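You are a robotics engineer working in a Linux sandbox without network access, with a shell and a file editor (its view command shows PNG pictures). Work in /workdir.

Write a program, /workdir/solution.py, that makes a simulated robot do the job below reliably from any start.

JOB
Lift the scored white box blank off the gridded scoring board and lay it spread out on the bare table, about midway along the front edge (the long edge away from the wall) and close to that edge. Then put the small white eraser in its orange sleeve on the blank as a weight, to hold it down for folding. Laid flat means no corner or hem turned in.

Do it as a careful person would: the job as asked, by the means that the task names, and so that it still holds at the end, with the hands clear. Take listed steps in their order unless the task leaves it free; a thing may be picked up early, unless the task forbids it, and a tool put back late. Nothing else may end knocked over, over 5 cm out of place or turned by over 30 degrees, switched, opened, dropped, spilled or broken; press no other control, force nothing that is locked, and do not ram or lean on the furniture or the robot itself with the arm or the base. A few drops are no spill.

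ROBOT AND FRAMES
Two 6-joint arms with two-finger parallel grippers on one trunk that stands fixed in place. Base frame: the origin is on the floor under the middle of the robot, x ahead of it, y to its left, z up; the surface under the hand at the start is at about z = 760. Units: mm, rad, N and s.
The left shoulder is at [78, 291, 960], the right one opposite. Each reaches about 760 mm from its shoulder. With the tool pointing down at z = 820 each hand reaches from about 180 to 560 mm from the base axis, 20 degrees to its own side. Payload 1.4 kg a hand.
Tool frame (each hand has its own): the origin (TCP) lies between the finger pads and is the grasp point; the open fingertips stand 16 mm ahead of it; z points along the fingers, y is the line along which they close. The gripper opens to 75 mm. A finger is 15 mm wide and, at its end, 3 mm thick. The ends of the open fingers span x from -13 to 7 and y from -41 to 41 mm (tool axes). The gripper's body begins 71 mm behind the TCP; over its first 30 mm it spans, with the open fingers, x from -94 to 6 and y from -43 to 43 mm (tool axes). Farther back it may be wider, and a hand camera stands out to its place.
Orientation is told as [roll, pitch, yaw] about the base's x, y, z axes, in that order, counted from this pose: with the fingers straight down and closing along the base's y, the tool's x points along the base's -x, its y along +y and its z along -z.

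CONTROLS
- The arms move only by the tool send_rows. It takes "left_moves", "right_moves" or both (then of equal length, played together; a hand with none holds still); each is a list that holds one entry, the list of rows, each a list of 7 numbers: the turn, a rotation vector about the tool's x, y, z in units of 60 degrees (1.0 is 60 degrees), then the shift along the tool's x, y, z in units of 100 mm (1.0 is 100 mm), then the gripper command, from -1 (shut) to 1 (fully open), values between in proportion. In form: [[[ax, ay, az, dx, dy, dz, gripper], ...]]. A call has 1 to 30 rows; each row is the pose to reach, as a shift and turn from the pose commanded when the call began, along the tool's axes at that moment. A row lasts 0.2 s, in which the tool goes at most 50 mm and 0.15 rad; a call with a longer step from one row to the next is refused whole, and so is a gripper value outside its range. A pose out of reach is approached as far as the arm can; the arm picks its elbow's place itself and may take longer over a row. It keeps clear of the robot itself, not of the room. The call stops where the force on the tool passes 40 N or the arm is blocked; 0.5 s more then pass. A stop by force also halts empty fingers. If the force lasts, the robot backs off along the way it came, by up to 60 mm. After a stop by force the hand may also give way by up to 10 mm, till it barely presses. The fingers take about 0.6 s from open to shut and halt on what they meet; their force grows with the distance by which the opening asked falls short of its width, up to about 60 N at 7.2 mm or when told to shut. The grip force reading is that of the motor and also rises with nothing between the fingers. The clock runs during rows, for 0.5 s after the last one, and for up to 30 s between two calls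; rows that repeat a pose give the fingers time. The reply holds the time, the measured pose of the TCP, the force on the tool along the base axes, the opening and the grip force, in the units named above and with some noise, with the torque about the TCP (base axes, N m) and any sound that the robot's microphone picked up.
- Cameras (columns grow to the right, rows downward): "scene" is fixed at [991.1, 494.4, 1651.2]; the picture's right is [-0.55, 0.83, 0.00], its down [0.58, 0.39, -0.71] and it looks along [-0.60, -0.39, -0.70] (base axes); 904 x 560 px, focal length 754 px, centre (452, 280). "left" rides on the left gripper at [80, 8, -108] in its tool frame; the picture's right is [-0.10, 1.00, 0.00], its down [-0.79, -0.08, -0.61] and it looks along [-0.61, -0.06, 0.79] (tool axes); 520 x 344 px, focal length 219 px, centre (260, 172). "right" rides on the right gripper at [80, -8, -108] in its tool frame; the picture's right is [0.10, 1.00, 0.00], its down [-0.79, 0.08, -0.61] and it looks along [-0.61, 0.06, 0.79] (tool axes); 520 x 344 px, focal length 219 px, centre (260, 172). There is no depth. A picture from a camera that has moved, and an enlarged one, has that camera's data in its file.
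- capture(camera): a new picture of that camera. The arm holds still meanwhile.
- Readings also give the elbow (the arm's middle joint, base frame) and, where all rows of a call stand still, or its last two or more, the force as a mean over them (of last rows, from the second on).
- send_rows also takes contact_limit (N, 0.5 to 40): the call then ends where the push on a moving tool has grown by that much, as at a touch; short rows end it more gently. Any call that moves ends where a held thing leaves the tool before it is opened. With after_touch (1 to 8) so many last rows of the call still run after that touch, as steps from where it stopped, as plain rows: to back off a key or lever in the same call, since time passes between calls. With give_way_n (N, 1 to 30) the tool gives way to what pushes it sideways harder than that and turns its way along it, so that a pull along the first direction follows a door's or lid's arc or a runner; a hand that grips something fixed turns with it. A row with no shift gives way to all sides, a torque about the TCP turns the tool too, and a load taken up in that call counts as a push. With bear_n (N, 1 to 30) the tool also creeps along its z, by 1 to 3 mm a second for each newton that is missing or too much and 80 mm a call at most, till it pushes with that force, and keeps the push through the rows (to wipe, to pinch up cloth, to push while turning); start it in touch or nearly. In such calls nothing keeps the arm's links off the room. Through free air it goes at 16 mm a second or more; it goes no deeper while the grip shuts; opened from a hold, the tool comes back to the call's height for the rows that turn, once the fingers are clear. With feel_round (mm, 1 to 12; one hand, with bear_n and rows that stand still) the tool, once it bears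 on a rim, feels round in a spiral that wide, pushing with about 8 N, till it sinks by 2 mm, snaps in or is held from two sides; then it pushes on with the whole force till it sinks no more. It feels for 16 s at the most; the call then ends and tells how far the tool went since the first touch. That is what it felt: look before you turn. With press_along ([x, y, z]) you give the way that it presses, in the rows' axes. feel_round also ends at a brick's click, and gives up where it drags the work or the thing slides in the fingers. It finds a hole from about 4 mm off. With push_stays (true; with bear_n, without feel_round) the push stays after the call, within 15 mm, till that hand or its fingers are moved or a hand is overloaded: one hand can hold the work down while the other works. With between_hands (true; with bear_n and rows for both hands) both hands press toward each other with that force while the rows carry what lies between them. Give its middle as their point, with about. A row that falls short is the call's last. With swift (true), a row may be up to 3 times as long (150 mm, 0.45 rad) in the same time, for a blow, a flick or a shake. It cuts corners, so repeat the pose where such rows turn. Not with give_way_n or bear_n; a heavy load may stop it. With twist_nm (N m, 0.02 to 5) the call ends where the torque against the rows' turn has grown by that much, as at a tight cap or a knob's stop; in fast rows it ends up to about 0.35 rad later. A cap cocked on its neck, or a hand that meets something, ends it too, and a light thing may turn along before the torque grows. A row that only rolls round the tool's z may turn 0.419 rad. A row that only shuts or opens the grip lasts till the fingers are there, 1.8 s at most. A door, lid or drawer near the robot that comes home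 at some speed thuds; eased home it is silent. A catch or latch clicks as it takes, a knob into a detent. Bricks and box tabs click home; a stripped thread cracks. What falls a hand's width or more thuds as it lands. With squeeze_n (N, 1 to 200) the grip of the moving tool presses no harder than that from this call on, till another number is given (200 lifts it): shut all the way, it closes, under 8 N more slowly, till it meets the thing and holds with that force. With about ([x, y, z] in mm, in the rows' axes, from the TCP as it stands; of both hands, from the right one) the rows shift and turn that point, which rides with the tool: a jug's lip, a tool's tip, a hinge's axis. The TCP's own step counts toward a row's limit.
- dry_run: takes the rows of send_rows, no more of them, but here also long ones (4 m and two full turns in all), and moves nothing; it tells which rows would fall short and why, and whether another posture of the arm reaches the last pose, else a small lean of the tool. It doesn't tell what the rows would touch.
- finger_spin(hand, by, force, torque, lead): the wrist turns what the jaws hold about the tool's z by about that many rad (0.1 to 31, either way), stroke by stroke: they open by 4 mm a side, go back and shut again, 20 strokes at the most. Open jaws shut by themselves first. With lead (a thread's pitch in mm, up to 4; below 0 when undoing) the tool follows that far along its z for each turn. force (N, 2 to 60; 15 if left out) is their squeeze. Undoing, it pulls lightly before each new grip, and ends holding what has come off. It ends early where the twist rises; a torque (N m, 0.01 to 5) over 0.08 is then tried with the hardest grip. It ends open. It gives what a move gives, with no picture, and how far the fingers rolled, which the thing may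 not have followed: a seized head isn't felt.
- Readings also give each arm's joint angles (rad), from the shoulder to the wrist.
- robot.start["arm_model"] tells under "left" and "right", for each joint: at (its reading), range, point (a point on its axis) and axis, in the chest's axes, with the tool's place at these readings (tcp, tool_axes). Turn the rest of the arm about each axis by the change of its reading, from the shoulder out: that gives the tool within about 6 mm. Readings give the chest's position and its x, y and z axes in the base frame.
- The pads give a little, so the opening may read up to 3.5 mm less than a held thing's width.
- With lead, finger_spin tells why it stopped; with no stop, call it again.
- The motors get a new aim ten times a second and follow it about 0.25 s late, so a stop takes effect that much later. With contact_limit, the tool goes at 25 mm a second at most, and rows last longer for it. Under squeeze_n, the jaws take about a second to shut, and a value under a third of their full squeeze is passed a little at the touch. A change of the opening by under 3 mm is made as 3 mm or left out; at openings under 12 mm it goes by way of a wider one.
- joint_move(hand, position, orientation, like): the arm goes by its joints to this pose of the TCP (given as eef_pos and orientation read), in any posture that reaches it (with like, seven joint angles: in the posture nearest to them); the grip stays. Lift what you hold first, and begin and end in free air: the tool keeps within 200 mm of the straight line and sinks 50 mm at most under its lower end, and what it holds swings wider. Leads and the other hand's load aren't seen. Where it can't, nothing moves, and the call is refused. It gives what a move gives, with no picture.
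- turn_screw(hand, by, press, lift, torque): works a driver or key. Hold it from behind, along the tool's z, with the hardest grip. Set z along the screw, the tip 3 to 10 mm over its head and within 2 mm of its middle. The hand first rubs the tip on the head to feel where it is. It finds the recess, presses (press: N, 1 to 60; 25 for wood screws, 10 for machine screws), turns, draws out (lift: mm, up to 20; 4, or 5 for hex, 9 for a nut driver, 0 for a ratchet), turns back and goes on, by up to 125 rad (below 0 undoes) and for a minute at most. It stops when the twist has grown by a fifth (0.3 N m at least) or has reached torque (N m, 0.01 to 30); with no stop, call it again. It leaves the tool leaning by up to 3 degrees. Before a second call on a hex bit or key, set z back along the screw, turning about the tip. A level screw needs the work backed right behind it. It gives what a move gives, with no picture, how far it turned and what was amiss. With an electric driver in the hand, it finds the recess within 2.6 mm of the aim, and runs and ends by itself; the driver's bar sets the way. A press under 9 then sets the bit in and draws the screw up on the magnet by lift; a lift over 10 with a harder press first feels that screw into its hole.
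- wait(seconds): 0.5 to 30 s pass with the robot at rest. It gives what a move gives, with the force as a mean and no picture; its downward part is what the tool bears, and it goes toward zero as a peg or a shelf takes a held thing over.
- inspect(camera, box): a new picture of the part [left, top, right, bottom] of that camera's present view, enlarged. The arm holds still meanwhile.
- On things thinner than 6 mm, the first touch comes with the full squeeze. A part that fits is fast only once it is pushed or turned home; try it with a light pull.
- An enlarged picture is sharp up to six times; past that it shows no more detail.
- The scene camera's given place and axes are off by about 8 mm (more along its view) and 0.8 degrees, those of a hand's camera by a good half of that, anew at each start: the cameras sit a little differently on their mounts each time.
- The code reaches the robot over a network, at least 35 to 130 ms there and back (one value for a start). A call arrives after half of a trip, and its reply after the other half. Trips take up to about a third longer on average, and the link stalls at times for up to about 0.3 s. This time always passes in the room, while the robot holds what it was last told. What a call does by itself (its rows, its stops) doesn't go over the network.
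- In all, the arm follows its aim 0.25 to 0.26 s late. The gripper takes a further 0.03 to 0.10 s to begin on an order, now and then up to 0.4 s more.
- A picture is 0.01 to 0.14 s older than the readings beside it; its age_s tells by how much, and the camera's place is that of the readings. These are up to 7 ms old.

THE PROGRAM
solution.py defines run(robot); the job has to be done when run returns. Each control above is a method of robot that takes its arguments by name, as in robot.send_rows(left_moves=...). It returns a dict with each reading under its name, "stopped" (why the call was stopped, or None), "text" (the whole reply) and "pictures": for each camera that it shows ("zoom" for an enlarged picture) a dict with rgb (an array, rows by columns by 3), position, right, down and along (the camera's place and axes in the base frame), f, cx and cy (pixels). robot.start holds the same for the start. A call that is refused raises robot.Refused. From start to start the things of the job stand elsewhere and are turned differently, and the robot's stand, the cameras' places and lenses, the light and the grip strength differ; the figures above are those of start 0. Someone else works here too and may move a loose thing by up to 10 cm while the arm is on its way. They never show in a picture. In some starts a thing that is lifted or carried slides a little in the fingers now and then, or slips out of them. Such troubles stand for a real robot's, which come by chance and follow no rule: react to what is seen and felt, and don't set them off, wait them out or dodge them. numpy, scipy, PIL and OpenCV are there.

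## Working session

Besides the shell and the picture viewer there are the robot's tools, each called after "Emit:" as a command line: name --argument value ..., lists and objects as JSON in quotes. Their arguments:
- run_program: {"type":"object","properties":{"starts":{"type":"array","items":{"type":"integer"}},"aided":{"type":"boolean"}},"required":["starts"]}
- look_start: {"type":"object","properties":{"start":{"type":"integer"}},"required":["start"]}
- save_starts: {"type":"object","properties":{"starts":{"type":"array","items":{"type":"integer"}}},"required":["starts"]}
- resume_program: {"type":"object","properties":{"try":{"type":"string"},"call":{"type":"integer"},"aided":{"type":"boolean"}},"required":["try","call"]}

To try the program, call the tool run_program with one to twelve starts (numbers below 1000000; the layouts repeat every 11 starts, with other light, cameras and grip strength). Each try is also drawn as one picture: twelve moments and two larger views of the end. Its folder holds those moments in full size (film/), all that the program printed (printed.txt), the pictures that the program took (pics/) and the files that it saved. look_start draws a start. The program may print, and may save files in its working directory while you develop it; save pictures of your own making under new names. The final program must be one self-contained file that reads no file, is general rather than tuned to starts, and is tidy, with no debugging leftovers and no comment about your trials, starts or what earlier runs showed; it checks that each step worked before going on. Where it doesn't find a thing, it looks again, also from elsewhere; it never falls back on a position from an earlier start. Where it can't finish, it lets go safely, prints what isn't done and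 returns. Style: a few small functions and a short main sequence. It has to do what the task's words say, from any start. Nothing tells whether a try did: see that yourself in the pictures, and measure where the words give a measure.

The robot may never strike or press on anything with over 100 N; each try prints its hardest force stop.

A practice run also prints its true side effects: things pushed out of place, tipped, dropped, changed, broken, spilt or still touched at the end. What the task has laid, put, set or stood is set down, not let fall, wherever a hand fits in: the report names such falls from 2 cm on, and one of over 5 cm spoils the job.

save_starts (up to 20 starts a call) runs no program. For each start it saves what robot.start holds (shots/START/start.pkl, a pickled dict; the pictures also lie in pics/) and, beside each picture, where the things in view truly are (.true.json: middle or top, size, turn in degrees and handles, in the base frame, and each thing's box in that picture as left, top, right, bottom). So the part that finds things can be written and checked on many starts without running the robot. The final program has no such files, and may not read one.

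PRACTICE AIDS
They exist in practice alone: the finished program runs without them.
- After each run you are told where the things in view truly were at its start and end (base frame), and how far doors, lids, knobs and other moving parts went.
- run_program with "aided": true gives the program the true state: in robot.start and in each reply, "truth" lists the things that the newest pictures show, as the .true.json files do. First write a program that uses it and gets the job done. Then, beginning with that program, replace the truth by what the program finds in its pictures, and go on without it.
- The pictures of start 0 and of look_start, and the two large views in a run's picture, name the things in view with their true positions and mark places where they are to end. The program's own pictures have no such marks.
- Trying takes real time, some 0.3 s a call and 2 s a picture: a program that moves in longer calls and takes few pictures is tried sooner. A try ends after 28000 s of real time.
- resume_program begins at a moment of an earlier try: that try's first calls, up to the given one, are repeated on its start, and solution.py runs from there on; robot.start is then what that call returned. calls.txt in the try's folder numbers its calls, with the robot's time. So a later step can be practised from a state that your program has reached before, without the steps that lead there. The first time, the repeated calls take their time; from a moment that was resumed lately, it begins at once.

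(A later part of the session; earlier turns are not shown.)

```bash
cd /workdir/dev; cat main.py
```

```text
"""Lift the box blank off the scoring board, lay it at the table's front edge and weight it with the eraser.

The blank is too thin to take off a flat top, so a fingertip first slides it part way over the
board's right rim, where the fingers can pinch it. Every step starts from a new look.
Lengths are in mm and angles in degrees, in the base frame.
"""
from collections import namedtuple
from contextlib import suppress
from itertools import product

import cv2
import numpy as np
from scipy.ndimage import gaussian_filter1d, map_coordinates
from scipy.optimize import least_squares
from scipy.spatial.transform import Rotation

TABLE_Z = 760.0
BOARD_Z = 779.0
BLANK = np.array([216.0, 120.0])
ERASER = np.array([62.0, 22.0, 12.0])
SLEEVE = 40.0       # length of the eraser's orange part
RIM = 6.0           # width of the board's dark border
TIP = 16.0          # the fingertips stand this far ahead of the TCP
MARGIN = 40.0       # table left free between the front edge and the blank
CARD = 0.6          # the fingers stay at least this far apart on the card
PLAY = 7.0          # way that the arm goes before a pressed fingertip follows
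STAND_X = 160.0     # front of the robot's own stand
GRIP_ALONG = 76.0   # the pinch lies this far from the blank's near corner, past its slit tab
GRIP_DEPTH = 24.0   # and this far in from its edge,
GRIP_SLANT = 32.0   # with the fingers at this angle to that edge,
OVERHANG = 38.0     # where the blank stands this far out over the rim
UP = np.array([0.0, 0.0, 1.0])
IN_VIEW = np.array([-70.0, 0.0, 240.0])  # a place in tool axes that the hand camera sees well

Found = namedtuple("Found", "middle yaw score")
Table = namedtuple("Table", "edge middle")


class NotDone(Exception):
    """The job cannot be finished."""


def heading(angle):
    return np.array([np.cos(np.radians(angle)), np.sin(np.radians(angle)), 0.0])


def turn(angle):
    return Rotation.from_euler("z", angle, degrees=True).as_matrix()


def wrap(angle, centre=0.0):
    """The direction of the same line that lies within 90 degrees of centre."""
    return (angle - centre + 90) % 180 - 90 + centre


def pointing(azimuth, dip, roll=0.0):
    """Tool axes for fingers along azimuth and dip; at roll 90 one finger lies over the other."""
    z = heading(azimuth) * np.cos(np.radians(dip)) - UP * np.sin(np.radians(dip))
    y = heading(azimuth + 90)
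    return np.c_[np.cross(y, z), y, z] @ turn(roll)


def on_blank(blank, along, across):
    """The point at these distances from the blank's middle."""
    return blank.middle + turn(blank.yaw) @ [along, across, 0]


def corners(blank):
    return np.array([on_blank(blank, *(BLANK / 2 * [i, j])) for i in (-1, 1) for j in (-1, 1)])


# ---------------------------------------------------------------- seeing

class View:
    """A picture with its camera."""

    def __init__(self, picture):
        self.rgb = np.ascontiguousarray(picture["rgb"])
        self.place = np.array(picture["position"], float)
        self.axes = Rotation.from_matrix(np.c_[picture["right"], picture["down"], picture["along"]]).as_matrix()
        self.focal = picture["f"]
        self.centre = np.array([picture["cx"], picture["cy"]]) - 0.5

    def rays(self, pixels):
        return np.c_[(pixels - self.centre) / self.focal, np.ones(len(pixels))] @ self.axes.T

    def pixels(self, points):
        local = (points - self.place) @ self.axes
        return self.centre + self.focal * local[..., :2] / np.maximum(local[..., 2:], 1e-3)

    def correct(self, tilt, pivot):
        self.axes = tilt @ self.axes
        self.place = pivot + tilt @ (self.place - pivot)

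    def plan(self, middle, half, res):
        """The colours of a level square round middle, indexed [x, y]; NaN where it is not seen."""
        steps = np.arange(-half, half + res / 2, res)
        grid = middle + steps[:, None, None] * heading(0) + steps[None, :, None] * heading(90)
        where = self.pixels(grid).astype(np.float32)
        return cv2.remap(self.rgb.astype(np.float32), where[..., 0], where[..., 1], cv2.INTER_LINEAR,
                         borderValue=(np.nan,) * 3)


def camera_tilt(views):
    """The turn from the camera's read axes to its true ones: it squares the room's straight lines."""
    middles, spans = [], []
    for view in views:
        lines = cv2.createLineSegmentDetector().detect(cv2.cvtColor(view.rgb, cv2.COLOR_RGB2GRAY))[0]
        lines = np.zeros((0, 2, 2)) if lines is None else lines.reshape(-1, 2, 2)
        lines = lines[np.linalg.norm(lines[:, 0] - lines[:, 1], axis=1) > 12]
        a, b = view.rays(lines[:, 0]), view.rays(lines[:, 1])
        middles.append((a + b) / 2)
        spans.append((a - b) / 2 * view.focal)
    middles, spans = np.vstack(middles), np.vstack(spans)
    if len(middles) < 20:
        return np.eye(3)
    lengths, normals = np.linalg.norm(spans, axis=1), np.cross(middles, spans)

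    def misses(vector):
        tilt = Rotation.from_rotvec(vector).as_matrix()
        aside = np.maximum((middles ** 2).sum(1) - (tilt @ middles.T) ** 2, 1e-3)
        return (np.abs(tilt @ normals.T) / np.sqrt(aside)).min(-2)

    def polish(vector):
        for slack in (0.012, 0.004):
            fit = least_squares(lambda w: misses(w) / (0.15 + slack * lengths), vector, loss="cauchy")
            vector = fit.x
        return fit

    trials = np.radians(np.mgrid[-9:10:1.5, -9:10:1.5, -9:10:1.5].reshape(3, -1).T)
    trials = trials[np.linalg.norm(trials, axis=1) < np.radians(10.5)]
    votes = np.exp(-(misses(trials) / (0.3 + 0.02 * lengths)) ** 2) @ np.sqrt(lengths)
    best = min(map(polish, trials[np.argsort(-votes)[:4]]), key=lambda fit: fit.cost)
    return Rotation.from_rotvec(best.x).as_matrix()


def box_means(image, res):
    """A function that gives, for each place, the image's mean over a box set off from that place."""
    size, pad = len(image), int(150 / res)
    sums = cv2.integral(np.pad(image, pad), sdepth=cv2.CV_32F)

    def mean(u0, u1, v0, v1):
        u0, u1, v0, v1 = (pad + int(np.floor(d / res + 1)) for d in (u0, u1, v0, v1))
        rows = sums[u1:u1 + size] - sums[u0:u0 + size]
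        return (rows[:, v1:v1 + size] - rows[:, v0:v0 + size]) / ((u1 - u0) * (v1 - v0))
    return mean


def best_match(maps, res, yaws, rate):
    """Score, offset, yaw and scale of the best match; rate yields (scale, scores) for the turned maps."""
    size, best = len(maps[0]), (-np.inf,)
    middle = (size - 1) / 2
    for yaw in yaws:
        warp = cv2.getRotationMatrix2D((middle, middle), -yaw, 1)
        turned = [cv2.warpAffine(m.astype(np.float32), warp, (size, size), borderValue=np.nan) for m in maps]
        for scale, scores in rate(*turned):
            i, j = np.unravel_index(scores.argmax(), scores.shape)
            if scores[i, j] > best[0]:
                best = (scores[i, j], turn(yaw) @ [i - middle, j - middle, 0] * res, yaw, scale)
    return best


def card_maps(plan, res):
    """How much each place looks like warm white card rather than bluish grid, and how plain it is."""
    seen = np.isfinite(plan[..., 0])
    rgb = np.nan_to_num(plan)
    rgb = cv2.GaussianBlur(rgb / max(np.percentile(rgb.min(2), 98), 60), (0, 0), 0.6)
    unruled = cv2.morphologyEx(rgb[..., 0], cv2.MORPH_OPEN, cv2.getStructuringElement(cv2.MORPH_ELLIPSE, (5, 5)))
    warmth = cv2.GaussianBlur(rgb[..., 0] - rgb[..., 2], (0, 0), 1.5 / res)
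    white = rgb.min(2) > np.maximum(0.3, 0.7 * rgb.max(2))
    card = np.where(white, unruled + 1.5 * warmth, np.minimum(unruled, rgb.min(2)))
    card[cv2.erode(seen.astype(np.uint8), np.ones((3, 3))) == 0] = np.nan
    detail = np.abs(card - cv2.GaussianBlur(card, (9, 9), 2))
    return card, np.clip(1.4 - 100 * detail, 0, 1) * white


def fit_outline(card, res, pose):
    """Refine (x, y, yaw, scale) of the blank on the steepest falls of the card map round its outline."""
    outward = np.repeat([[1, 0], [-1, 0], [0, 1], [0, -1]], 12, axis=0)
    outline = (outward + np.tile(np.linspace(-0.85, 0.85, 12), 4)[:, None] * outward[:, ::-1]) * BLANK / 2

    def place(p):
        axes = turn(p[2])[:2, :2].T
        return p[:2] + p[3] * outline @ axes, outward @ axes

    for reach in (10, 6):
        points, normals = place(pose)
        steps = np.arange(-reach, reach + 0.1, 0.5)
        samples = (points[:, None] + steps[:, None] * normals[:, None]) / res + (len(card) - 1) / 2
        profiles = map_coordinates(card, np.moveaxis(samples, 2, 0), order=1, cval=np.nan)
        falls = np.nan_to_num(-gaussian_filter1d(profiles, 2.5, order=1, mode="nearest"))
        clear = falls.max(1) > 0.003
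        edges = points + steps[falls.argmax(1), None] * normals
        if clear.sum() >= 12:
            pose = least_squares(lambda p: ((edges - place(p)[0]) * place(p)[1]).sum(1)[clear], pose, loss="cauchy").x
    return pose


def find_blank(view, near, half=260, res=2.0):
    """The plain white rectangle of the blank's shape; its known size gives its distance."""
    def rate(card, plain):
        slopes = [(np.roll(card, -2, axis) - np.roll(card, 2, axis)) / 0.08 for axis in (0, 1)]
        sides = [box_means(np.nan_to_num(np.clip(sign * slope, 0, 1) + 0.4 * np.clip(-sign * slope, 0, 1), nan=0.3), res)
                 for slope in slopes for sign in (1, -1)]
        u, v = 0.4 * BLANK
        inside = box_means(np.nan_to_num(plain, nan=0.4), res)
        fault = 1 - (4 * inside(-u, u, -v, v) - inside(-u / 2, u / 2, -v / 2, v / 2)) / 3  # the middle may be covered
        for scale in np.arange(0.85, 1.16, 0.03):
            a, b = scale * BLANK / 2
            outline = (sides[0](-a - 1, -a + 1, -v, v) + sides[1](a - 1, a + 1, -v, v)
                       + sides[2](-u, u, -b - 1, -b + 1) + sides[3](-u, u, b - 1, b + 1))
            yield scale, outline / 4 - fault

    maps = card_maps(view.plan(near, half, res), res)
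    score, offset, yaw, scale = best_match(maps, res, range(0, 180, 3), rate)
    x, y, yaw, scale = fit_outline(maps[0], res, np.r_[offset[:2], yaw, scale])
    return Found(view.place + (near + [x, y, 0] - view.place) / scale, wrap(yaw), score)


def find_eraser(view, near, half, res):
    """The orange sleeve with the white end; near gives the height of its top."""
    def ramp(value, low, high):
        return np.clip((value - low) / (high - low), 0, 1)

    def rate(*maps):
        orange, white = (box_means(np.nan_to_num(m), res) for m in maps)
        end, side = ERASER[:2] / 2
        seam = SLEEVE - end
        fills, spills = [], []
        for mean, start, stop, beyond in ((orange, -end, seam, -end - 9), (white, seam, end, end + 1)):
            fills.append(mean(start, stop, -side, side))
            spills.append([mean(start, stop, side + 1, side + 9), mean(start, stop, -side - 9, -side - 1),
                           mean(beyond, beyond + 8, -side, side)])
        fills, spills = np.array(fills), np.array(spills)
        yield 1, (fills.min(0) + fills.mean(0)) / 2 - 0.3 * spills.mean((0, 1)) - 0.6 * spills.max(1).prod(0)

    rgb = np.nan_to_num(view.plan(near, half, res)) + 4
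    (red, green, blue), least = np.moveaxis(rgb, 2, 0), rgb.min(2)
    light = max(np.percentile(red, 99), 120)
    orange = ramp(red / light, 0.35, 0.5) * ramp(red / green, 1.25, 1.45) * ramp(red / blue, 1.6, 2.1)
    white = ramp(least / light, 0.25, 0.45) * ramp(least / rgb.max(2), 0.6, 0.72)
    score, offset, yaw, _ = best_match((orange, white), res, range(0, 360, 4), rate)
    return Found(near + offset, yaw, score)


def find_rim(view, blank, half=150):
    """The y of the board's right side: the first dark line to the right of the blank's middle."""
    grey = view.plan(blank.middle + [5, 0, 0], half, 1.0).mean(2)
    dark = (grey < 0.55 * np.nanpercentile(grey, 60)).sum(0) > 35
    lines = np.flatnonzero(dark[:half + 5])
    return blank.middle[1] + lines[-1] - half - RIM if len(lines) else None


def bare_wood(view, middle, half, res):
    """Where the plan shows the dark table top, and where it shows anything."""
    red, green, _ = np.moveaxis(view.plan(middle, half, res) + 4, 2, 0)
    return (red > 1.45 * green) & (green < 0.28 * np.percentile(view.rgb[..., 1], 98)), np.isfinite(green)


def find_table_corner(view, side, half=500, res=4.0):
    """The x of the table's front edge and the y of its end on that side, or None."""
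    middle = np.array([400, side * 750, TABLE_Z])
    wood, seen = (m[:, ::side] for m in bare_wood(view, middle, half, res))
    crossing = wood.sum(0) > 25
    share = wood[:, crossing].sum(1) / np.maximum(seen[:, crossing].sum(1), 1)
    rises = np.convolve(share, [1] * 6 + [-1] * 6, "same")
    first = np.argmax(rises > 0.6 * rises.max())
    front = first + np.argmax(rises[first:first + 8])
    along = np.flatnonzero(wood[front + 2:front + 50].mean(0) > 0.25)
    if rises.max() < 2.5 or not len(along) or not seen[front + 25, min(along[-1] + 8, len(seen) - 1)]:
        return None
    return middle[0] - half + (front - 0.5) * res, middle[1] + side * (along[-1] * res - half)


# ---------------------------------------------------------------- moving

class Arm:
    """One arm. It trails its command, so the command (aim) is kept apart from the reading (at)."""

    def __init__(self, robot, name):
        self.robot, self.name = robot, name
        self.side = 1 if name == "left" else -1
        self.model = {key: np.array(value) for key, value in robot.start["arm_model"][name].items()}
        self.chest = np.array(robot.start["chest position"])
        self.read(robot.start)
        self.aim, self.aim_axes, self.gap = self.at, self.axes, 75.0
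        self.tilt = np.eye(3)

    def read(self, reply):
        self.at = np.array(reply[self.name + "_eef_pos"], float)
        self.axes = Rotation.from_euler("xyz", reply[self.name + "_orientation"]).as_matrix() @ pointing(0, 90)
        self.width = reply[self.name + "_grip_width"]
        return reply

    def posture(self, point, axes):
        """Joint angles for the pose, with some room to spare in each joint; None if there are none."""
        model, joints = self.model, [0, 1, 3, 4, 5, 6]

        def miss(angles):
            tcp, tool = model["tcp"], model["tool_axes"].T
            for joint, angle in zip(joints[::-1], angles[::-1]):
                swing = Rotation.from_rotvec(model["axis"][joint] * (angle - model["at"][joint])).as_matrix()
                tcp, tool = model["point"][joint] + swing @ (tcp - model["point"][joint]), swing @ tool
            return np.r_[tcp + self.chest - point, 200 * Rotation.from_matrix(tool @ axes.T).as_rotvec()]

        low, high = (model["range"][joints] + [0.06, -0.06]).T
        low[2] = 0.55  # keeps the elbow bent
        fit = least_squares(miss, np.clip(model["at"][joints], low + 0.01, high - 0.01), bounds=(low, high))
        return np.insert(fit.x, 2, 0).tolist() if fit.cost < 1 else None

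    def move(self, point, axes=None, gap=None, step=35, hold=0, **options):
        """Go straight to the pose; tells whether the move ran to its end."""
< truncated lines 314-406 >
...400, 70)):
            arm.travel([300, arm.side * out, 1060], pointing(arm.side * 80, dip))
            corner = find_table_corner(arm.look(np.array([350, arm.side * 850, TABLE_Z]), 300)[0], arm.side)
            if corner:
                break
        else:
            raise NotDone("the table's %s end was not found" % arm.name)
        found.append(corner)
    left.park()
    return Table(*np.mean(found, axis=0))


def go_to_view(arm, spot):
    """Bring the hand's camera over the spot, clear of the robot; tells whether the arm could."""
    for azimuth, dip in ((0, 85), (90, 85), (60, 75), (20, 70), (20, 55)):
        axes = pointing(-arm.side * azimuth, dip)
        point = spot - axes @ IN_VIEW
        if point[0] > 210 + 90 * heading(azimuth)[0] and arm.travel(point, axes, gap=75):
            return True
    return False


def look_for_blank(arm, spot):
    """The blank near the spot and the view that shows it best; (None, None) if it is not there."""
    sideways = pointing(45, 30, 90)  # as for the pinch, so that the arm's errors are alike
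    if spot[0] > 540 and arm.travel(spot - sideways @ [-64, -90, 224], sideways, gap=0) or go_to_view(arm, spot):
        sights = [(find_blank(view, spot), view) for view in arm.look(spot, 170)]
        blank, view = max(sights, key=lambda sight: sight[0].score)
        if blank.score > 0.72:
            return blank, view
    return None, None


def locate_blank(arm, table, expected):
    """Look where the blank is expected, then over the rest of the table."""
    spots = [np.array([table.edge + back, table.middle + aside, TABLE_Z + 10])
             for aside in (0, -150, 150) for back in (480, 350, 230, 110)]
    for spot in [expected] + sorted(spots, key=lambda s: np.linalg.norm(s - expected)):
        blank, view = look_for_blank(arm, spot)
        if blank and np.linalg.norm((blank.middle - spot)[:2]) > 70:
            closer = look_for_blank(arm, np.r_[blank.middle[:2], spot[2]])
            blank, view = closer if closer[0] else (blank, view)
        if blank:
            return blank, view
    raise NotDone("the blank was not found")


def look_for_eraser(arm, spot, half, res):
    eraser = max((find_eraser(view, spot, half, res) for view in arm.look(spot, 0.8 * half)), key=lambda e: e.score)
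    return eraser if eraser.score > 0.65 else None


def locate_eraser(arms, table, expected):
    """The eraser and the arm on its side; looks where it is expected, then over the rest of the table."""
    spots = [np.array([table.edge + back, table.middle + aside, TABLE_Z + ERASER[2]])
             for aside in (280, 0, 520, -280) for back in (330, 120, 500)]
    for spot in spots if expected is None else [expected] + spots:
        arm, other = arms if spot[1] > -130 else arms[::-1]
        other.park()
        eraser = go_to_view(arm, spot) and look_for_eraser(arm, spot, 260, 2.0)
        if eraser:
            return eraser, arm
    raise NotDone("the eraser was not found")


# ---------------------------------------------------------------- the blank

def blank_goal(table, yaw=90):
    near_side = max(table.edge + MARGIN, STAND_X + 30)
    middle = min(near_side + np.abs(heading(yaw)[:2]) @ BLANK / 2, table.edge + 120)
    return Found(np.array([middle, table.middle, TABLE_Z]), yaw, 1.0)


def lies_in_place(blank, table, slack):
    gaps = corners(blank)[:, 0] - table.edge
    return (20 - slack < gaps.min() < 70 + slack and gaps.max() < 220 + slack
            and abs(blank.middle[1] - table.middle) < 50 + slack)


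def lies_on_table(blank, view):
    wood, seen = bare_wood(view, blank.middle, 130, 4.0)
    return wood.sum() > 0.2 * seen.sum()


def grip_edge(blank):
    """The place on the blank's right edge where it is to be pinched."""
    return on_blank(blank, GRIP_ALONG - BLANK[0] / 2, -BLANK[1] / 2)


def slide(arm, blank, goal, places, poses):
    """Press the shut fingertips on the blank and draw it to the goal; gives the height felt under them."""
    twist = goal.yaw - blank.yaw
    for place, axes in product(places, poses):
        start, end = on_blank(blank, *place), on_blank(goal, *place)
        by = (end - start) * [1, 1, 0]
        tcp, turned = start - TIP * axes[:, 2], turn(twist) @ axes
        if arm.posture(tcp, axes) and arm.posture(start + by - TIP * turned[:, 2], turned):
            break
    else:
        raise NotDone("the blank lies out of reach")
    arm.move(tcp + 80 * UP, axes, gap=0, hold=3)
    arm.settle(tcp + 28 * UP)
    arm.touch_down(push=14)
    level = arm.at[2] + TIP * axes[2, 2]
    by += PLAY * by / max(np.linalg.norm(by), PLAY) + TIP * (axes - turned)[:, 2]
    finish = arm.at + by
    arm.move(arm.aim + by, turned, step=6)
    arm.shift(np.clip(finish - arm.at, -15, 15) * [1, 1, 0], step=5)
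    arm.shift(70 * UP)
    return level


def overhanging(blank, rim, home):
    """Where to slide the blank on the board: out over the rim for the pinch, but not so far that it tips."""
    yaw = np.clip(np.clip(blank.yaw, 10, 25), blank.yaw - 25, blank.yaw + 25)
    goal = Found(np.r_[np.clip(blank.middle[0], home[0] - 10, home[0] + 10), 0, blank.middle[2]], yaw, 1.0)
    goal.middle[1] = max(rim - OVERHANG - grip_edge(goal)[1], rim + RIM + 18)
    return goal


def slide_on_board(arm, blank, goal, rim):
    places = [(along, across) for across in (8, 35) for along in range(-25, -100, -10)]
    places = [place for place in places if on_blank(blank, *place)[1] > rim + 18] or [(0, 45)]
    return slide(arm, blank, goal, places, [pointing(azimuth, 32, 90) for azimuth in (45, 30)])


def slide_on_table(arm, blank, view, table):
    """Slide the blank to its place, pressing beside the eraser if that lies on it; gives that place."""
    blank = blank._replace(yaw=wrap(blank.yaw, 90))
    goal = blank_goal(table, np.clip(90, blank.yaw - 40, blank.yaw + 40))
    eraser = find_eraser(view, blank.middle + ERASER[2] * UP, 130, 1.5)
    places = [(along, across) for along in (0, -45, 45, -80, 80) for across in (0, -30, 30)
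              if on_blank(blank, along, across)[0] > max(table.edge + 25, STAND_X + 55)
              and (eraser.score < 0.55 or np.linalg.norm(on_blank(blank, along, across) - eraser.middle) > 58)]
    poses = [pointing(azimuth - (goal.yaw - blank.yaw) / 2, dip, roll)
             for azimuth, dip, roll in ((80, 88, 0), (45, 70, 0), (60, 55, 90), (50, 40, 90))]
    slide(arm, blank, goal, places, poses)
    return goal.middle


def pinch_blank(arm, blank, rim, level, gap=26.0):
    """Run the lower finger in under the overhang and shut; gives the fingers' azimuth."""
    tip = grip_edge(blank) + GRIP_DEPTH * heading(blank.yaw + 90)
    tip[1:] = min(tip[1], rim - 12), level - 10

    def pose(azimuth, dip):
        axes = pointing(azimuth, dip, 90)
        return tip - TIP * axes[:, 2] + gap / 2 * axes[:, 1], axes

    azimuth = next((a for a in blank.yaw + np.arange(GRIP_SLANT, 5, -4) if arm.posture(*pose(a, 32))), None)
    if azimuth is None:
        raise NotDone("the blank's edge is out of reach")
    tcp, axes = pose(azimuth, 32)
    slant = heading(azimuth - blank.yaw)
    run_up = min((GRIP_DEPTH + 16) / slant[1], (GRIP_ALONG + 14) / slant[0]) * heading(azimuth)
    arm.move(tcp - run_up + 45 * UP, axes, gap)
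    arm.settle(tcp - run_up, step=12)
    arm.settle(tcp, step=8)
    tcp, axes = pose(azimuth, 22)  # flatter and higher, so that shutting does not crease the card
    arm.settle(tcp + 18 * UP, axes, step=5)
    arm.shift(0, gap=0, hold=3)
    return azimuth


def carry_blank(arm, blank, azimuth, table):
    """Lift the pinched blank clear and lower it along the front edge, its hanging end first."""
    swing = min(90 - blank.yaw, 123 - azimuth)
    held = blank.middle + 22 * heading(azimuth) - arm.at  # the finger has pushed it on a little
    end = blank_goal(table, blank.yaw + swing).middle - turn(swing) @ held * [1, 1, 0]
    lead = end + 50 * heading(blank.yaw + swing)
    path = [(arm.aim + 60 * UP, None, 10),
            (arm.aim + [-40, 10, 160], None, 15),
            (lead + [90, -20, 190], pointing(azimuth + swing / 2, 25, 90), 22),
            (lead + 160 * UP, pointing(azimuth + swing, 28, 90), 18),
            (end + 35 * UP, None, 10)]
    for point, axes, step in path:
        if arm.width < CARD or not arm.move(point, axes, step=step):
            break


def release_blank(arm):
    """Open, set the card's edge down and draw the fingers out; gives where the blank should be."""
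    ahead = heading(np.degrees(np.arctan2(arm.axes[1, 2], arm.axes[0, 2])))
    spot = np.r_[(arm.at + 70 * ahead + 25 * np.cross(UP, ahead))[:2], TABLE_Z + 10]
    if arm.width >= CARD:
        arm.move(np.r_[arm.aim[:2], min(arm.aim[2], TABLE_Z + 60)], step=10)
        arm.shift(0, gap=24, hold=2)
        arm.touch_down(push=5)
        arm.shift(12 * UP)
    if arm.at[2] < BOARD_Z + 60:
        arm.shift(10 * UP - 65 * ahead, gap=24, step=8)
    return spot


def place_blank(arm, table, expected, slack=0):
    """Bring the blank from wherever it lies to its place; gives it with the view that shows it there."""
    home, level, misses = None, None, 0
    for _ in range(14):
        blank, view = locate_blank(arm, table, expected)
        if lies_in_place(blank, table, slack):
            return blank, view
        home = blank.middle if home is None else home
        rim = None if lies_on_table(blank, view) else find_rim(view, blank)
        if rim is None:
            expected = slide_on_table(arm, blank, view, table)
            continue
        goal = overhanging(blank, rim, home)
        if level is None or np.linalg.norm(goal.middle - blank.middle) > 11 or abs(goal.yaw - blank.yaw) > 10:
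            level = slide_on_board(arm, blank, goal, rim)
            expected = np.r_[goal.middle[:2], BOARD_Z]
        else:
            azimuth = pinch_blank(arm, blank, rim, level + (0, -3, 3)[misses % 3])
            misses += arm.width < CARD
            carry_blank(arm, blank, azimuth, table)
            expected = release_blank(arm)
    raise NotDone("the blank would not come to lie at the front edge")


# ---------------------------------------------------------------- the eraser

def eraser_grip(arm, eraser):
    """Azimuth and dip, as upright and square as reach allows, to take the eraser by its long sides."""
    along = wrap(eraser.yaw, 20 * arm.side if eraser.middle[0] > 380 else -30 * arm.side)
    poses = product((90, 80, 70, 60, 52), (0, -15, 15, -30, 30))
    for dip, skew in sorted(poses, key=lambda pose: 1.5 * abs(pose[1]) - pose[0]):
        for azimuth in (along + skew, along + skew - 180 * np.sign(along)):
            axes = pointing(azimuth, dip)
            if all(arm.posture(eraser.middle + rise, axes) for rise in (0, 40 * UP - 40 * axes[:, 2])):
                return azimuth, dip
    raise NotDone("the eraser is out of reach")


def hover_over_eraser(arm, eraser):
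    """Close in until two looks agree; gives the eraser (None if it is lost) and the hand's azimuth and dip."""
    for _ in range(4):
        azimuth, dip = eraser_grip(arm, eraser)
        axes = pointing(azimuth, dip)
        point = eraser.middle + 40 * UP - 40 * axes[:, 2]
        if Rotation.from_matrix(arm.axes.T @ axes).magnitude() > 1:
            arm.travel(point + 50 * UP, axes)
        arm.move(point, axes, gap=56, hold=2)
        before, eraser = eraser, look_for_eraser(arm, eraser.middle, 130, 1.5)
        if not eraser or np.linalg.norm(eraser.middle - before.middle) < 15 and abs(wrap(eraser.yaw - before.yaw)) < 10:
            break
    return eraser, azimuth, dip


def take_eraser(arm, eraser):
    """Straddle the eraser, feel for the table and grip; gives the fingers' dip, or None at a miss."""
    eraser, azimuth, dip = hover_over_eraser(arm, eraser)
    axes = pointing(azimuth, dip)
    for _ in range(3):
        if not eraser or abs(wrap(eraser.yaw - azimuth)) > 40:
            break
        arm.settle(eraser.middle + 24 * UP - 10 * axes[:, 2], axes, step=15)
        arm.touch_down(push=8)
        top = arm.at + TIP * axes[:, 2] + (ERASER[2] - 2) * UP
        arm.ease_off(1.5)
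        eraser = look_for_eraser(arm, top, 80, 1.0)
        miss = eraser and np.abs(turn(-azimuth) @ (eraser.middle - arm.at - 10 * axes[:, 2]))
        if eraser and miss[0] < 13 and miss[1] < 8 and abs(wrap(eraser.yaw - azimuth)) < 40:
            arm.shift(0, gap=0, hold=5, squeeze_n=30)
            if 8 < arm.width < 32:
                return dip
            arm.shift(0, gap=56, hold=4)
            eraser = None
        arm.shift(40 * UP)
    return None


def put_eraser(arm, dip, table, blank):
    """Carry the eraser low over the bare strip and set it on the blank; tells whether it was held to the end."""
    height = arm.at[2] + 38
    goal = np.r_[blank.middle[:2], height - 8]
    poses = [pointing(-arm.side * azimuth, dip) for azimuth in (90, 70, 45, 20)]
    axes = next((axes for axes in poses if arm.posture(goal, axes)), poses[-1])
    path = [(np.r_[arm.aim[:2], height], None),
            (np.r_[min(arm.aim[0], table.edge + 150), arm.aim[1], height], None),
            (goal - 10 * axes[:, 2] * [1, 1, 0], axes)]
    held = all(arm.move(point, pose, step=20) and arm.width > 8 for point, pose in path)
    if arm.width > 8:
        arm.touch_down(push=7)
    held = held and arm.width > 8
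    arm.shift(3 * UP, gap=48, hold=4)
    arm.shift(60 * UP, step=12)
    return held


def weighs_down(eraser, blank):
    along, across, _ = np.abs(turn(-blank.yaw) @ (eraser.middle - blank.middle))
    return eraser.score > 0.55 and along < 45 and across < 28


def place_eraser(arms, table, blank):
    """Set the eraser on the blank, until a look shows both in their places."""
    expected = None
    for _ in range(7):
        eraser, arm = locate_eraser(arms, table, expected)
        dip = take_eraser(arm, eraser)
        set_down = dip is not None and put_eraser(arm, dip, table, blank)
        expected = np.r_[arm.at[:2], TABLE_Z + ERASER[2]]
        if set_down:
            arms[0].park()
            blank, view = place_blank(arms[1], table, blank_goal(table).middle, slack=12)
            if weighs_down(find_eraser(view, blank.middle + ERASER[2] * UP, 130, 1.5), blank):
                return
    raise NotDone("the eraser would not come to rest on the blank")


def run(robot):
    left, right = arms = Arm(robot, "left"), Arm(robot, "right")
    missing = "the blank is not laid out and the eraser is not on it"
    try:
        table = survey_table(left, right)
        blank, _ = place_blank(right, table, np.array([table.edge + 480, table.middle, BOARD_Z]))
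        missing = "the blank is laid out, but the eraser is not known to lie on it"
        place_eraser(arms, table, blank)
        print("Done: the blank lies at the front edge with the eraser on it.")
    except (NotDone, robot.Refused) as reason:
        print("Not done: %s (%s)." % (missing, reason))
    for arm in arms:
        arm.let_go()
        arm.park()
```

```bash
cd /workdir; cat dev/debug.py dev/drop.py; ls runs
```

```text
# ---- dev only
import pickle as _pk, functools as _ft, traceback as _tb
np.set_printoptions(precision=0,suppress=True,linewidth=200)
_LOG=open('log.txt','w');_T={};_V=[];_N=[0]
def _p(*a): print(*a,file=_LOG,flush=True)
def _fmt(x):
    if isinstance(x,Found): return f'F({_fmt(x.middle)},{x.yaw:.0f},{x.score:.2f})'
    if isinstance(x,(tuple,list)): return '('+','.join(_fmt(i) for i in x)+')'
    if isinstance(x,np.ndarray): return str(x.round().astype(int).tolist()).replace(' ','')
    if isinstance(x,(float,np.floating)): return f'{x:.1f}'
    if isinstance(x,(View,Arm)): return type(x).__name__[0]
    return str(x)
def _tr(w):
    s='';b=_T.get('white box blank');e=_T.get('eraser')
    if b and 'b' in w:
        c=np.array(b['own_corners']);d=c[2]-c[1]+c[3]-c[0]
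        s+=f" B{np.array(b['centre']).astype(int).tolist()} {np.degrees(np.arctan2(d[1],d[0])):.0f} z{c[:,2].astype(int).tolist()}"
    if e and 'e' in w: s+=f" E{np.array(e['centre']).astype(int).tolist()} {e['yaw']:.0f}"
    return s
class _Robot:
    def __init__(s,r): s._r=r;s.start=r.start;s.Refused=r.Refused;s._note(r.start)
    def _note(s,x):
        for t in x.get('truth') or []: _T[t['name']]=t
    def __getattr__(s,n):
        def f(**k):
            try: x=getattr(s._r,n)(**k)
            except s.Refused as e: _p('  REFUSED',n,k if n!='send_rows' else '',e);raise
            s._note(x);_N[0]+=1
            if x.get('stopped'): _p('  STOP call',_N[0],x['stopped'])
            if n=='send_rows' and ('short' in x['text'] or 'reach' in x['text']): _p('  TEXT',_N[0],[l for l in x['text'].split('\n') if 'short' in l or 'reach' in l])
            for w in('thud','click','crack'):
                if w in x['text']: _p('  SOUND call',_N[0],w)
            return x
        return f
def _wrap(f,show_truth=False):
    @_ft.wraps(f)
    def g(*a,**k):
        r=f(*a,**k);arm=a[0] if a and isinstance(a[0],Arm) else None
        _p(_N[0],f.__name__,_fmt(r),f'@{_fmt(arm.at)} lag{_fmt(arm.at-arm.aim)} w{arm.width}' if arm else '',_tr(f.__name__[9]) if show_truth else '')
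        return r
    return g
for _n in 'survey_table find_rim slide pinch_blank carry_blank take_eraser put_eraser'.split():
    if _n in globals(): globals()[_n]=_wrap(globals()[_n])
for _n in 'look_for_blank look_for_eraser'.split(): globals()[_n]=_wrap(globals()[_n],True)
_look=Arm.look
def _look2(s,target,half):
    v=_look(s,target,half)
    _V.append(dict(n=_N[0],hand=s.name,target=target,views=[dict(x.__dict__) for x in v],at=s.at,tilt=s.tilt,truth=dict(_T)))
    print('t'+str(np.degrees(Rotation.from_matrix(s.tilt).as_rotvec()).round().astype(int).tolist()).replace(' ',''),end=' ',file=_LOG)
    return v
Arm.look=_look2
_run=run
def run(robot):
    try: _run(_Robot(robot))
    except Exception: _p(_tb.format_exc());raise
    finally: _pk.dump(_V,open('views.pkl','wb'))


# ---- dev only: open the fingers part way through the first carry, to test the recovery
_carry=carry_blank;_DROP=[True]
def carry_blank(arm,blank,azimuth,table):
    if not _DROP: return _carry(arm,blank,azimuth,table)
    _DROP.clear();rng=np.random.default_rng(int(abs(arm.robot.start['left_eef_pos'][0])*10+abs(arm.robot.start['right_ft_force'][0])*1000+arm.robot.start['pictures']['scene']['position'][0]*10)%100000)
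    when=WHEN(rng);mv=arm.move;k=[0]
    def move(point,axes=None,**kw):
        if k[0]==int(when):
            f=when%1
            if axes is not None:
                a=arm.tilt@arm.aim_axes;axes=a@Rotation.from_rotvec(f*Rotation.from_matrix(a.T@axes).as_rotvec()).as_matrix()
            mv(arm.aim+f*(point-arm.aim),axes,**kw);arm.robot.capture(camera='scene');_p('  DROP',round(when,2),_fmt(arm.at),_tr('b'))
            mv(arm.aim,gap=20,hold=3);mv(arm.aim-25*arm.axes[:,2],hold=2);mv(arm.aim,gap=0,hold=3);arm.robot.capture(camera='scene');_p('  FELL',_tr('b'))
            return False
        k[0]+=1;return mv(point,axes,**kw)
    arm.move=move
    try: _carry(arm,blank,azimuth,table)
    finally: del arm.move
WHEN=lambda rng:rng.uniform(0.5,3.3)
def place_eraser(*a): pass
002_start0
003_start0
004_start0
005_start0
006_start11
006_start12
006_start13
006_start14
006_start15
006_start16
006_start17
006_start18
006_start19
006_start20
006_start21
007_start4
008_start22
009_start22
009_start24
009_start29
010_start23
010_start25
010_start26
010_start27
```

```bash
cd /workdir/dev; sed -n 296,412p main.py
```

```text
        """Joint angles for the pose, with some room to spare in each joint; None if there are none."""
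        model, joints = self.model, [0, 1, 3, 4, 5, 6]

        def miss(angles):
            tcp, tool = model["tcp"], model["tool_axes"].T
            for joint, angle in zip(joints[::-1], angles[::-1]):
                swing = Rotation.from_rotvec(model["axis"][joint] * (angle - model["at"][joint])).as_matrix()
                tcp, tool = model["point"][joint] + swing @ (tcp - model["point"][joint]), swing @ tool
            return np.r_[tcp + self.chest - point, 200 * Rotation.from_matrix(tool @ axes.T).as_rotvec()]

        low, high = (model["range"][joints] + [0.06, -0.06]).T
        low[2] = 0.55  # keeps the elbow bent
        fit = least_squares(miss, np.clip(model["at"][joints], low + 0.01, high - 0.01), bounds=(low, high))
        return np.insert(fit.x, 2, 0).tolist() if fit.cost < 1 else None

    def move(self, point, axes=None, gap=None, step=35, hold=0, **options):
        """Go straight to the pose; tells whether the move ran to its end."""
        point = np.array(point, float)
        axes = self.aim_axes if axes is None else self.tilt.T @ axes
        self.gap = self.gap if gap is None else gap
        shift = self.aim_axes.T @ (point - self.aim)
        swing = Rotation.from_matrix(self.aim_axes.T @ axes).as_rotvec()
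        count = int(np.clip(np.ceil(max(np.linalg.norm(shift) / step, np.linalg.norm(swing) / 0.12)), 1, 30 - hold))
        rows = [[*(swing * part * 3 / np.pi).tolist(), *(shift * part / 100).tolist(), self.gap / 37.5 - 1]
                for part in np.minimum(np.arange(1, count + hold + 1) / count, 1)]
        reply = self.read(self.robot.send_rows(**{self.name + "_moves": [rows]}, **options))
        self.aim, self.aim_axes = (self.at, self.axes) if reply["stopped"] else (point, axes)
        return not reply["stopped"]

    def shift(self, by, **options):
        return self.move(self.aim + by, **options)

    def settle(self, point, axes=None, **options):
        """Move, then make up for the lag until the reading is at the point."""
        self.move(point + np.clip(self.aim - self.at, -8, 8), axes, **options)
        for _ in range(3):
            if np.linalg.norm(point - self.at) > 2:
                self.shift(np.clip(point - self.at, -10, 10))

    def touch_down(self, depth=70, push=12):
        """Sink until the reading stays behind the command by push mm more than it does in free air."""
        self.shift(-6 * UP, step=4)
        free, floor = np.clip(self.at[2] - self.aim[2], 4, 10), self.at[2] - depth
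        while self.at[2] - self.aim[2] < free + push:
            if self.at[2] < floor:
                raise NotDone("the %s hand found nothing to stand on" % self.name)
            self.shift(-5 * UP, step=4)

    def ease_off(self, by):
        """Raise the command until the hand has truly risen by so much."""
        level = self.at[2]
        self.shift(UP * max(self.at[2] - self.aim[2], 0))
        for _ in range(10):
            if self.at[2] < level + by:
                self.shift(3 * UP)

    def look(self, target, half):
        """A wide picture and one enlarged round the target, with the camera's true axes."""
        views = [View(self.robot.capture(camera=self.name)["pictures"][self.name])]
        views[0].correct(self.tilt, self.at)
        ring = views[0].pixels(np.array([target + half * heading(angle) for angle in range(0, 360, 45)]))
        views[0].correct(self.tilt.T, self.at)
        size = np.array(views[0].rgb.shape[1::-1])
        first = np.clip(ring.min(0), 0, size - 90)
        box = np.r_[first, np.clip(ring.max(0), first + 90, size)].astype(int).tolist()
        views.append(View(self.robot.inspect(camera=self.name, box=box)["pictures"]["zoom"]))
        self.tilt = camera_tilt(views)
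        for view in views:
            view.correct(self.tilt, self.at)
        return views

    def travel(self, point, axes, gap=None):
        """Rise, then go by the joints to a pose in free air; tells whether the arm could."""
        like = self.posture(point, axes)
        if like is None:
            return False
        if self.at[2] < 880 or gap not in (None, self.gap):
            self.shift(UP * np.clip(900 - self.at[2], 0, 100), gap=gap, hold=3)
        orientation = Rotation.from_matrix(axes @ pointing(0, 90).T).as_euler("xyz")
        try:
            reply = self.robot.joint_move(hand=self.name, position=np.array(point, float).tolist(),
                                          orientation=orientation.tolist(), like=like)
        except self.robot.Refused:
            return False
        self.read(reply)
        self.aim, self.aim_axes = (self.at, self.axes) if reply["stopped"] else (np.array(point, float), axes)
        self.tilt = np.eye(3)
        return True

    def let_go(self):
        """Set down and release whatever the fingers still hold."""
        if self.gap == 0 and self.width >= CARD:
            with suppress(NotDone):
                self.touch_down(depth=self.at[2] - TABLE_Z, push=6)
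            self.shift(8 * UP, gap=self.width + 20, hold=4)
            self.shift(-60 * self.axes[:, 2], step=12)

    def park(self):
        place = np.array([300, self.side * 400, 980])
        if np.linalg.norm(self.at - place) > 30:
            self.travel(place, pointing(0, 85))


# ---------------------------------------------------------------- looking round

def survey_table(left, right):
    """The front edge's x and the y midway between the table's ends."""
    found = []
    for arm in (left, right):
        for out, dip in ((540, 58), (600, 45), (400, 70)):
            arm.travel([300, arm.side * out, 1060], pointing(arm.side * 80, dip))
            corner = find_table_corner(arm.look(np.array([350, arm.side * 850, TABLE_Z]), 300)[0], arm.side)
            if corner:
                break
        else:
            raise NotDone("the table's %s end was not found" % arm.name)
        found.append(corner)
```

```bash
cd /workdir/runs; cat 010_start23/log.txt | cut -c1-220
```

```text
t[-2,3,0] t[2,2,2] 7 survey_table (232.0,4.0) @[302,402,984] lag[2,2,4] w74.9 
t[-2,1,1] 11 look_for_blank (F([717,37,787],14,0.93),V) @[562,-54,981] lag[1,2,12] w0.0  B[720, 32, 779] 14 z[779, 779, 779, 779]
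11 find_rim -47.1  
25 slide 791.8 @[680,-41,834] lag[-1,0,-9] w0.0 
t[-2,1,1] 29 look_for_blank (F([721,-24,787],16,0.97),V) @[567,-78,962] lag[0,1,-7] w0.0  B[723, -26, 779] 16 z[779, 777, 779, 779]
29 find_rim -50.0  
41 pinch_blank 47.7 @[695,-75,819] lag[-2,1,-12] w1.0 
  DROP 2.27 [612,-57,972]  B[633, 6, 900] 6 z[934, 977, 865, 806]
  FELL  B[603, -17, 780] -1 z[781, 780, 779, 779]
49 carry_blank None @[596,-74,982] lag[2,0,-7] w0.0 
t[-2,1,1] 52 look_for_blank (F([600,-11,786],-1,0.90),V) @[464,-61,956] lag[1,0,-4] w0.0  B[603, -17, 780] -1 z[781, 780, 779, 779]
52 find_rim -12.5  
66 slide 792.4 @[674,39,838] lag[-3,2,-12] w0.0 
t[-2,1,1] 70 look_for_blank (F([675,8,787],-47,0.92),V) @[558,-45,962] lag[2,1,-7] w0.0  B[677, 3, 779] -46 z[779, 781, 778, 779]
70 find_rim -48.0  
82 slide 793.1 @[671,-18,844] lag[-4,3,-7] w0.0 
t[-2,1,1] 86 look_for_blank (F([703,-33,788],-37,0.87),V) @[557,-81,966] lag[1,3,-3] w0.0  B[708, -36, 778] -37 z[779, 779, 773, 779]
86 find_rim -51.2  
103 slide 792.6 @[670,-27,840] lag[-4,2,-7] w0.0 
t[-2,1,1] 107 look_for_blank (F([694,-33,791],-35,0.88),V) @[555,-85,962] lag[-2,2,-7] w0.0  B[704, -37, 779] -35 z[779, 779, 773, 779]
107 find_rim -52.4  
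124 slide 792.4 @[671,-35,839] lag[-4,2,-10] w0.0 
t[-1,1,1] 128 look_for_blank (F([716,-36,781],-38,0.83),V) @[556,-86,963] lag[0,2,-6] w0.0  B[710, -44, 778] -37 z[780, 779, 770, 778]
128 find_rim -49.3  
144 slide 792.9 @[661,-21,842] lag[-1,1,-9] w0.0 
t[-1,1,1] 148 look_for_blank (F([705,-43,782],-31,0.87),V) @[564,-83,960] lag[-1,3,-8] w0.0  B[703, -45, 778] -29 z[779, 779, 771, 779]
148 find_rim -52.9  
159 slide 792.3 @[668,-25,836] lag[-2,0,-14] w0.0 
t[-2,1,1] 163 look_for_blank (F([697,-30,787],-27,0.88),V) @[555,-86,961] lag[-2,2,-8] w0.0  B[697, -31, 779] -27 z[779, 779, 776, 779]
163 find_rim -51.3  
177 slide 792.1 @[675,-35,839] lag[-3,3,-9] w0.0 
t[-2,1,1] 181 look_for_blank (F([703,-37,785],-29,0.89),V) @[558,-84,966] lag[1,3,-3] w0.0  B[702, -38, 779] -28 z[779, 779, 774, 780]
181 find_rim -51.2  
196 slide 792.2 @[672,-28,839] lag[-2,1,-10] w0.0 
t[-1,1,1] 200 look_for_blank (F([696,-30,787],-30,0.88),V) @[558,-84,965] lag[1,3,-4] w0.0  B[698, -33, 779] -30 z[779, 779, 775, 779]
200 find_rim -49.6  
216 slide 792.5 @[674,-34,840] lag[-4,1,-9] w0.0 
t[-2,1,1] 220 look_for_blank (F([706,-35,787],-24,0.90),V) @[557,-83,963] lag[0,3,-6] w0.0  B[706, -37, 779] -24 z[779, 779, 775, 780]
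220 find_rim -51.5  
234 slide 792.2 @[667,-29,839] lag[-3,2,-9] w0.0 
t[-2,1,1] 238 look_for_blank (F([703,-32,786],-17,0.91),V) @[555,-85,962] lag[-1,3,-7] w0.0  B[703, -33, 779] -17 z[779, 779, 777, 779]
238 find_rim -51.6  
252 slide 792.3 @[672,-37,842] lag[-3,3,-7] w0.0 
t[-2,1,1] 256 look_for_blank (F([707,-36,786],-13,0.94),V) @[556,-84,962] lag[-1,2,-7] w0.0  B[708, -37, 779] -13 z[779, 779, 777, 779]
256 find_rim -52.1  
268 slide 791.9 @[666,-32,842] lag[-2,2,-6] w0.0 
```

```bash
cd /workdir/runs; cat 010_start26/log.txt | cut -c1-220
```

```text
t[-1,2,-1] t[0,-6,-1] 7 survey_table (182.0,16.0) @[302,402,983] lag[2,2,3] w75.0 
t[5,-2,1] 11 look_for_blank (F([687,39,767],14,0.96),V) @[512,-43,978] lag[1,1,9] w0.0  B[670, 33, 779] 14 z[779, 779, 779, 779]
11 find_rim -46.0  
26 slide 768.8 @[647,-37,819] lag[-3,4,-7] w0.0 
t[4,-2,1] 30 look_for_blank (F([690,-22,766],16,0.99),V) @[539,-77,966] lag[3,2,-3] w0.0  B[673, -26, 779] 16 z[779, 777, 779, 779]
30 find_rim -48.9  
40 pinch_blank 47.5 @[664,-72,797] lag[-3,-1,-13] w1.1 
  DROP 2.59 [512,-33,954]  B[502, 28, 906] 25 z[949, 983, 863, 812]
  FELL  B[499, 12, 777] 16 z[765, 767, 782, 780]
48 carry_blank None @[500,-52,964] lag[0,0,-7] w0.0 
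t[5,-1,-2] 52 look_for_blank (F([504,12,782],18,0.95),V) @[435,-91,984] lag[-2,-1,1] w75.0  B[499, 12, 777] 16 z[765, 767, 782, 780]
71 slide 780.2 @[286,4,835] lag[2,-3,-6] w0.0 
t[4,0,-2] 75 look_for_blank (F([308,16,765],49,0.93),V) @[302,-75,988] lag[0,-1,-5] w74.5  B[295, 19, 760] 50 z[760, 760, 760, 760]
93 slide 764.3 @[263,9,821] lag[0,-4,-5] w0.0 
t[4,1,-2] 97 look_for_blank (F([285,15,764],52,0.93),V) @[286,-72,995] lag[3,3,2] w74.8  B[273, 18, 760] 52 z[760, 760, 760, 760]
115 slide 763.9 @[279,13,821] lag[0,-5,-6] w0.0 
t[4,0,-2] 119 look_for_blank (F([285,14,764],53,0.93),V) @[284,-72,993] lag[2,2,0] w75.0  B[273, 17, 760] 53 z[760, 760, 760, 760]
137 slide 764.3 @[276,14,821] lag[0,-4,-7] w0.0 
t[4,1,-2] 141 look_for_blank (F([284,14,764],53,0.93),V) @[285,-72,996] lag[3,3,3] w75.0  B[272, 16, 760] 53 z[760, 760, 760, 760]
159 slide 764.2 @[281,18,821] lag[1,-3,-6] w0.0 
t[4,1,-2] 163 look_for_blank (F([284,13,764],54,0.93),V) @[285,-72,996] lag[3,3,3] w74.5  B[272, 16, 760] 54 z[760, 760, 760, 760]
181 slide 764.3 @[282,21,824] lag[1,-4,-6] w0.0 
t[4,1,-2] 185 look_for_blank (F([284,12,765],65,0.91),V) @[286,-72,995] lag[4,2,2] w75.0  B[273, 15, 760] 65 z[760, 760, 760, 760]
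203 slide 764.3 @[278,23,827] lag[1,-3,-4] w0.0 
t[4,1,-2] 207 look_for_blank (F([285,12,764],66,0.91),V) @[284,-72,992] lag[2,2,-1] w74.8  B[273, 15, 760] 67 z[760, 760, 760, 760]
222 slide 764.2 @[278,19,819] lag[3,-6,-7] w0.0 
t[4,0,-2] 226 look_for_blank (F([283,13,763],84,0.90),V) @[285,-72,995] lag[3,2,2] w74.8  B[271, 16, 760] 84 z[760, 760, 760, 760]
```

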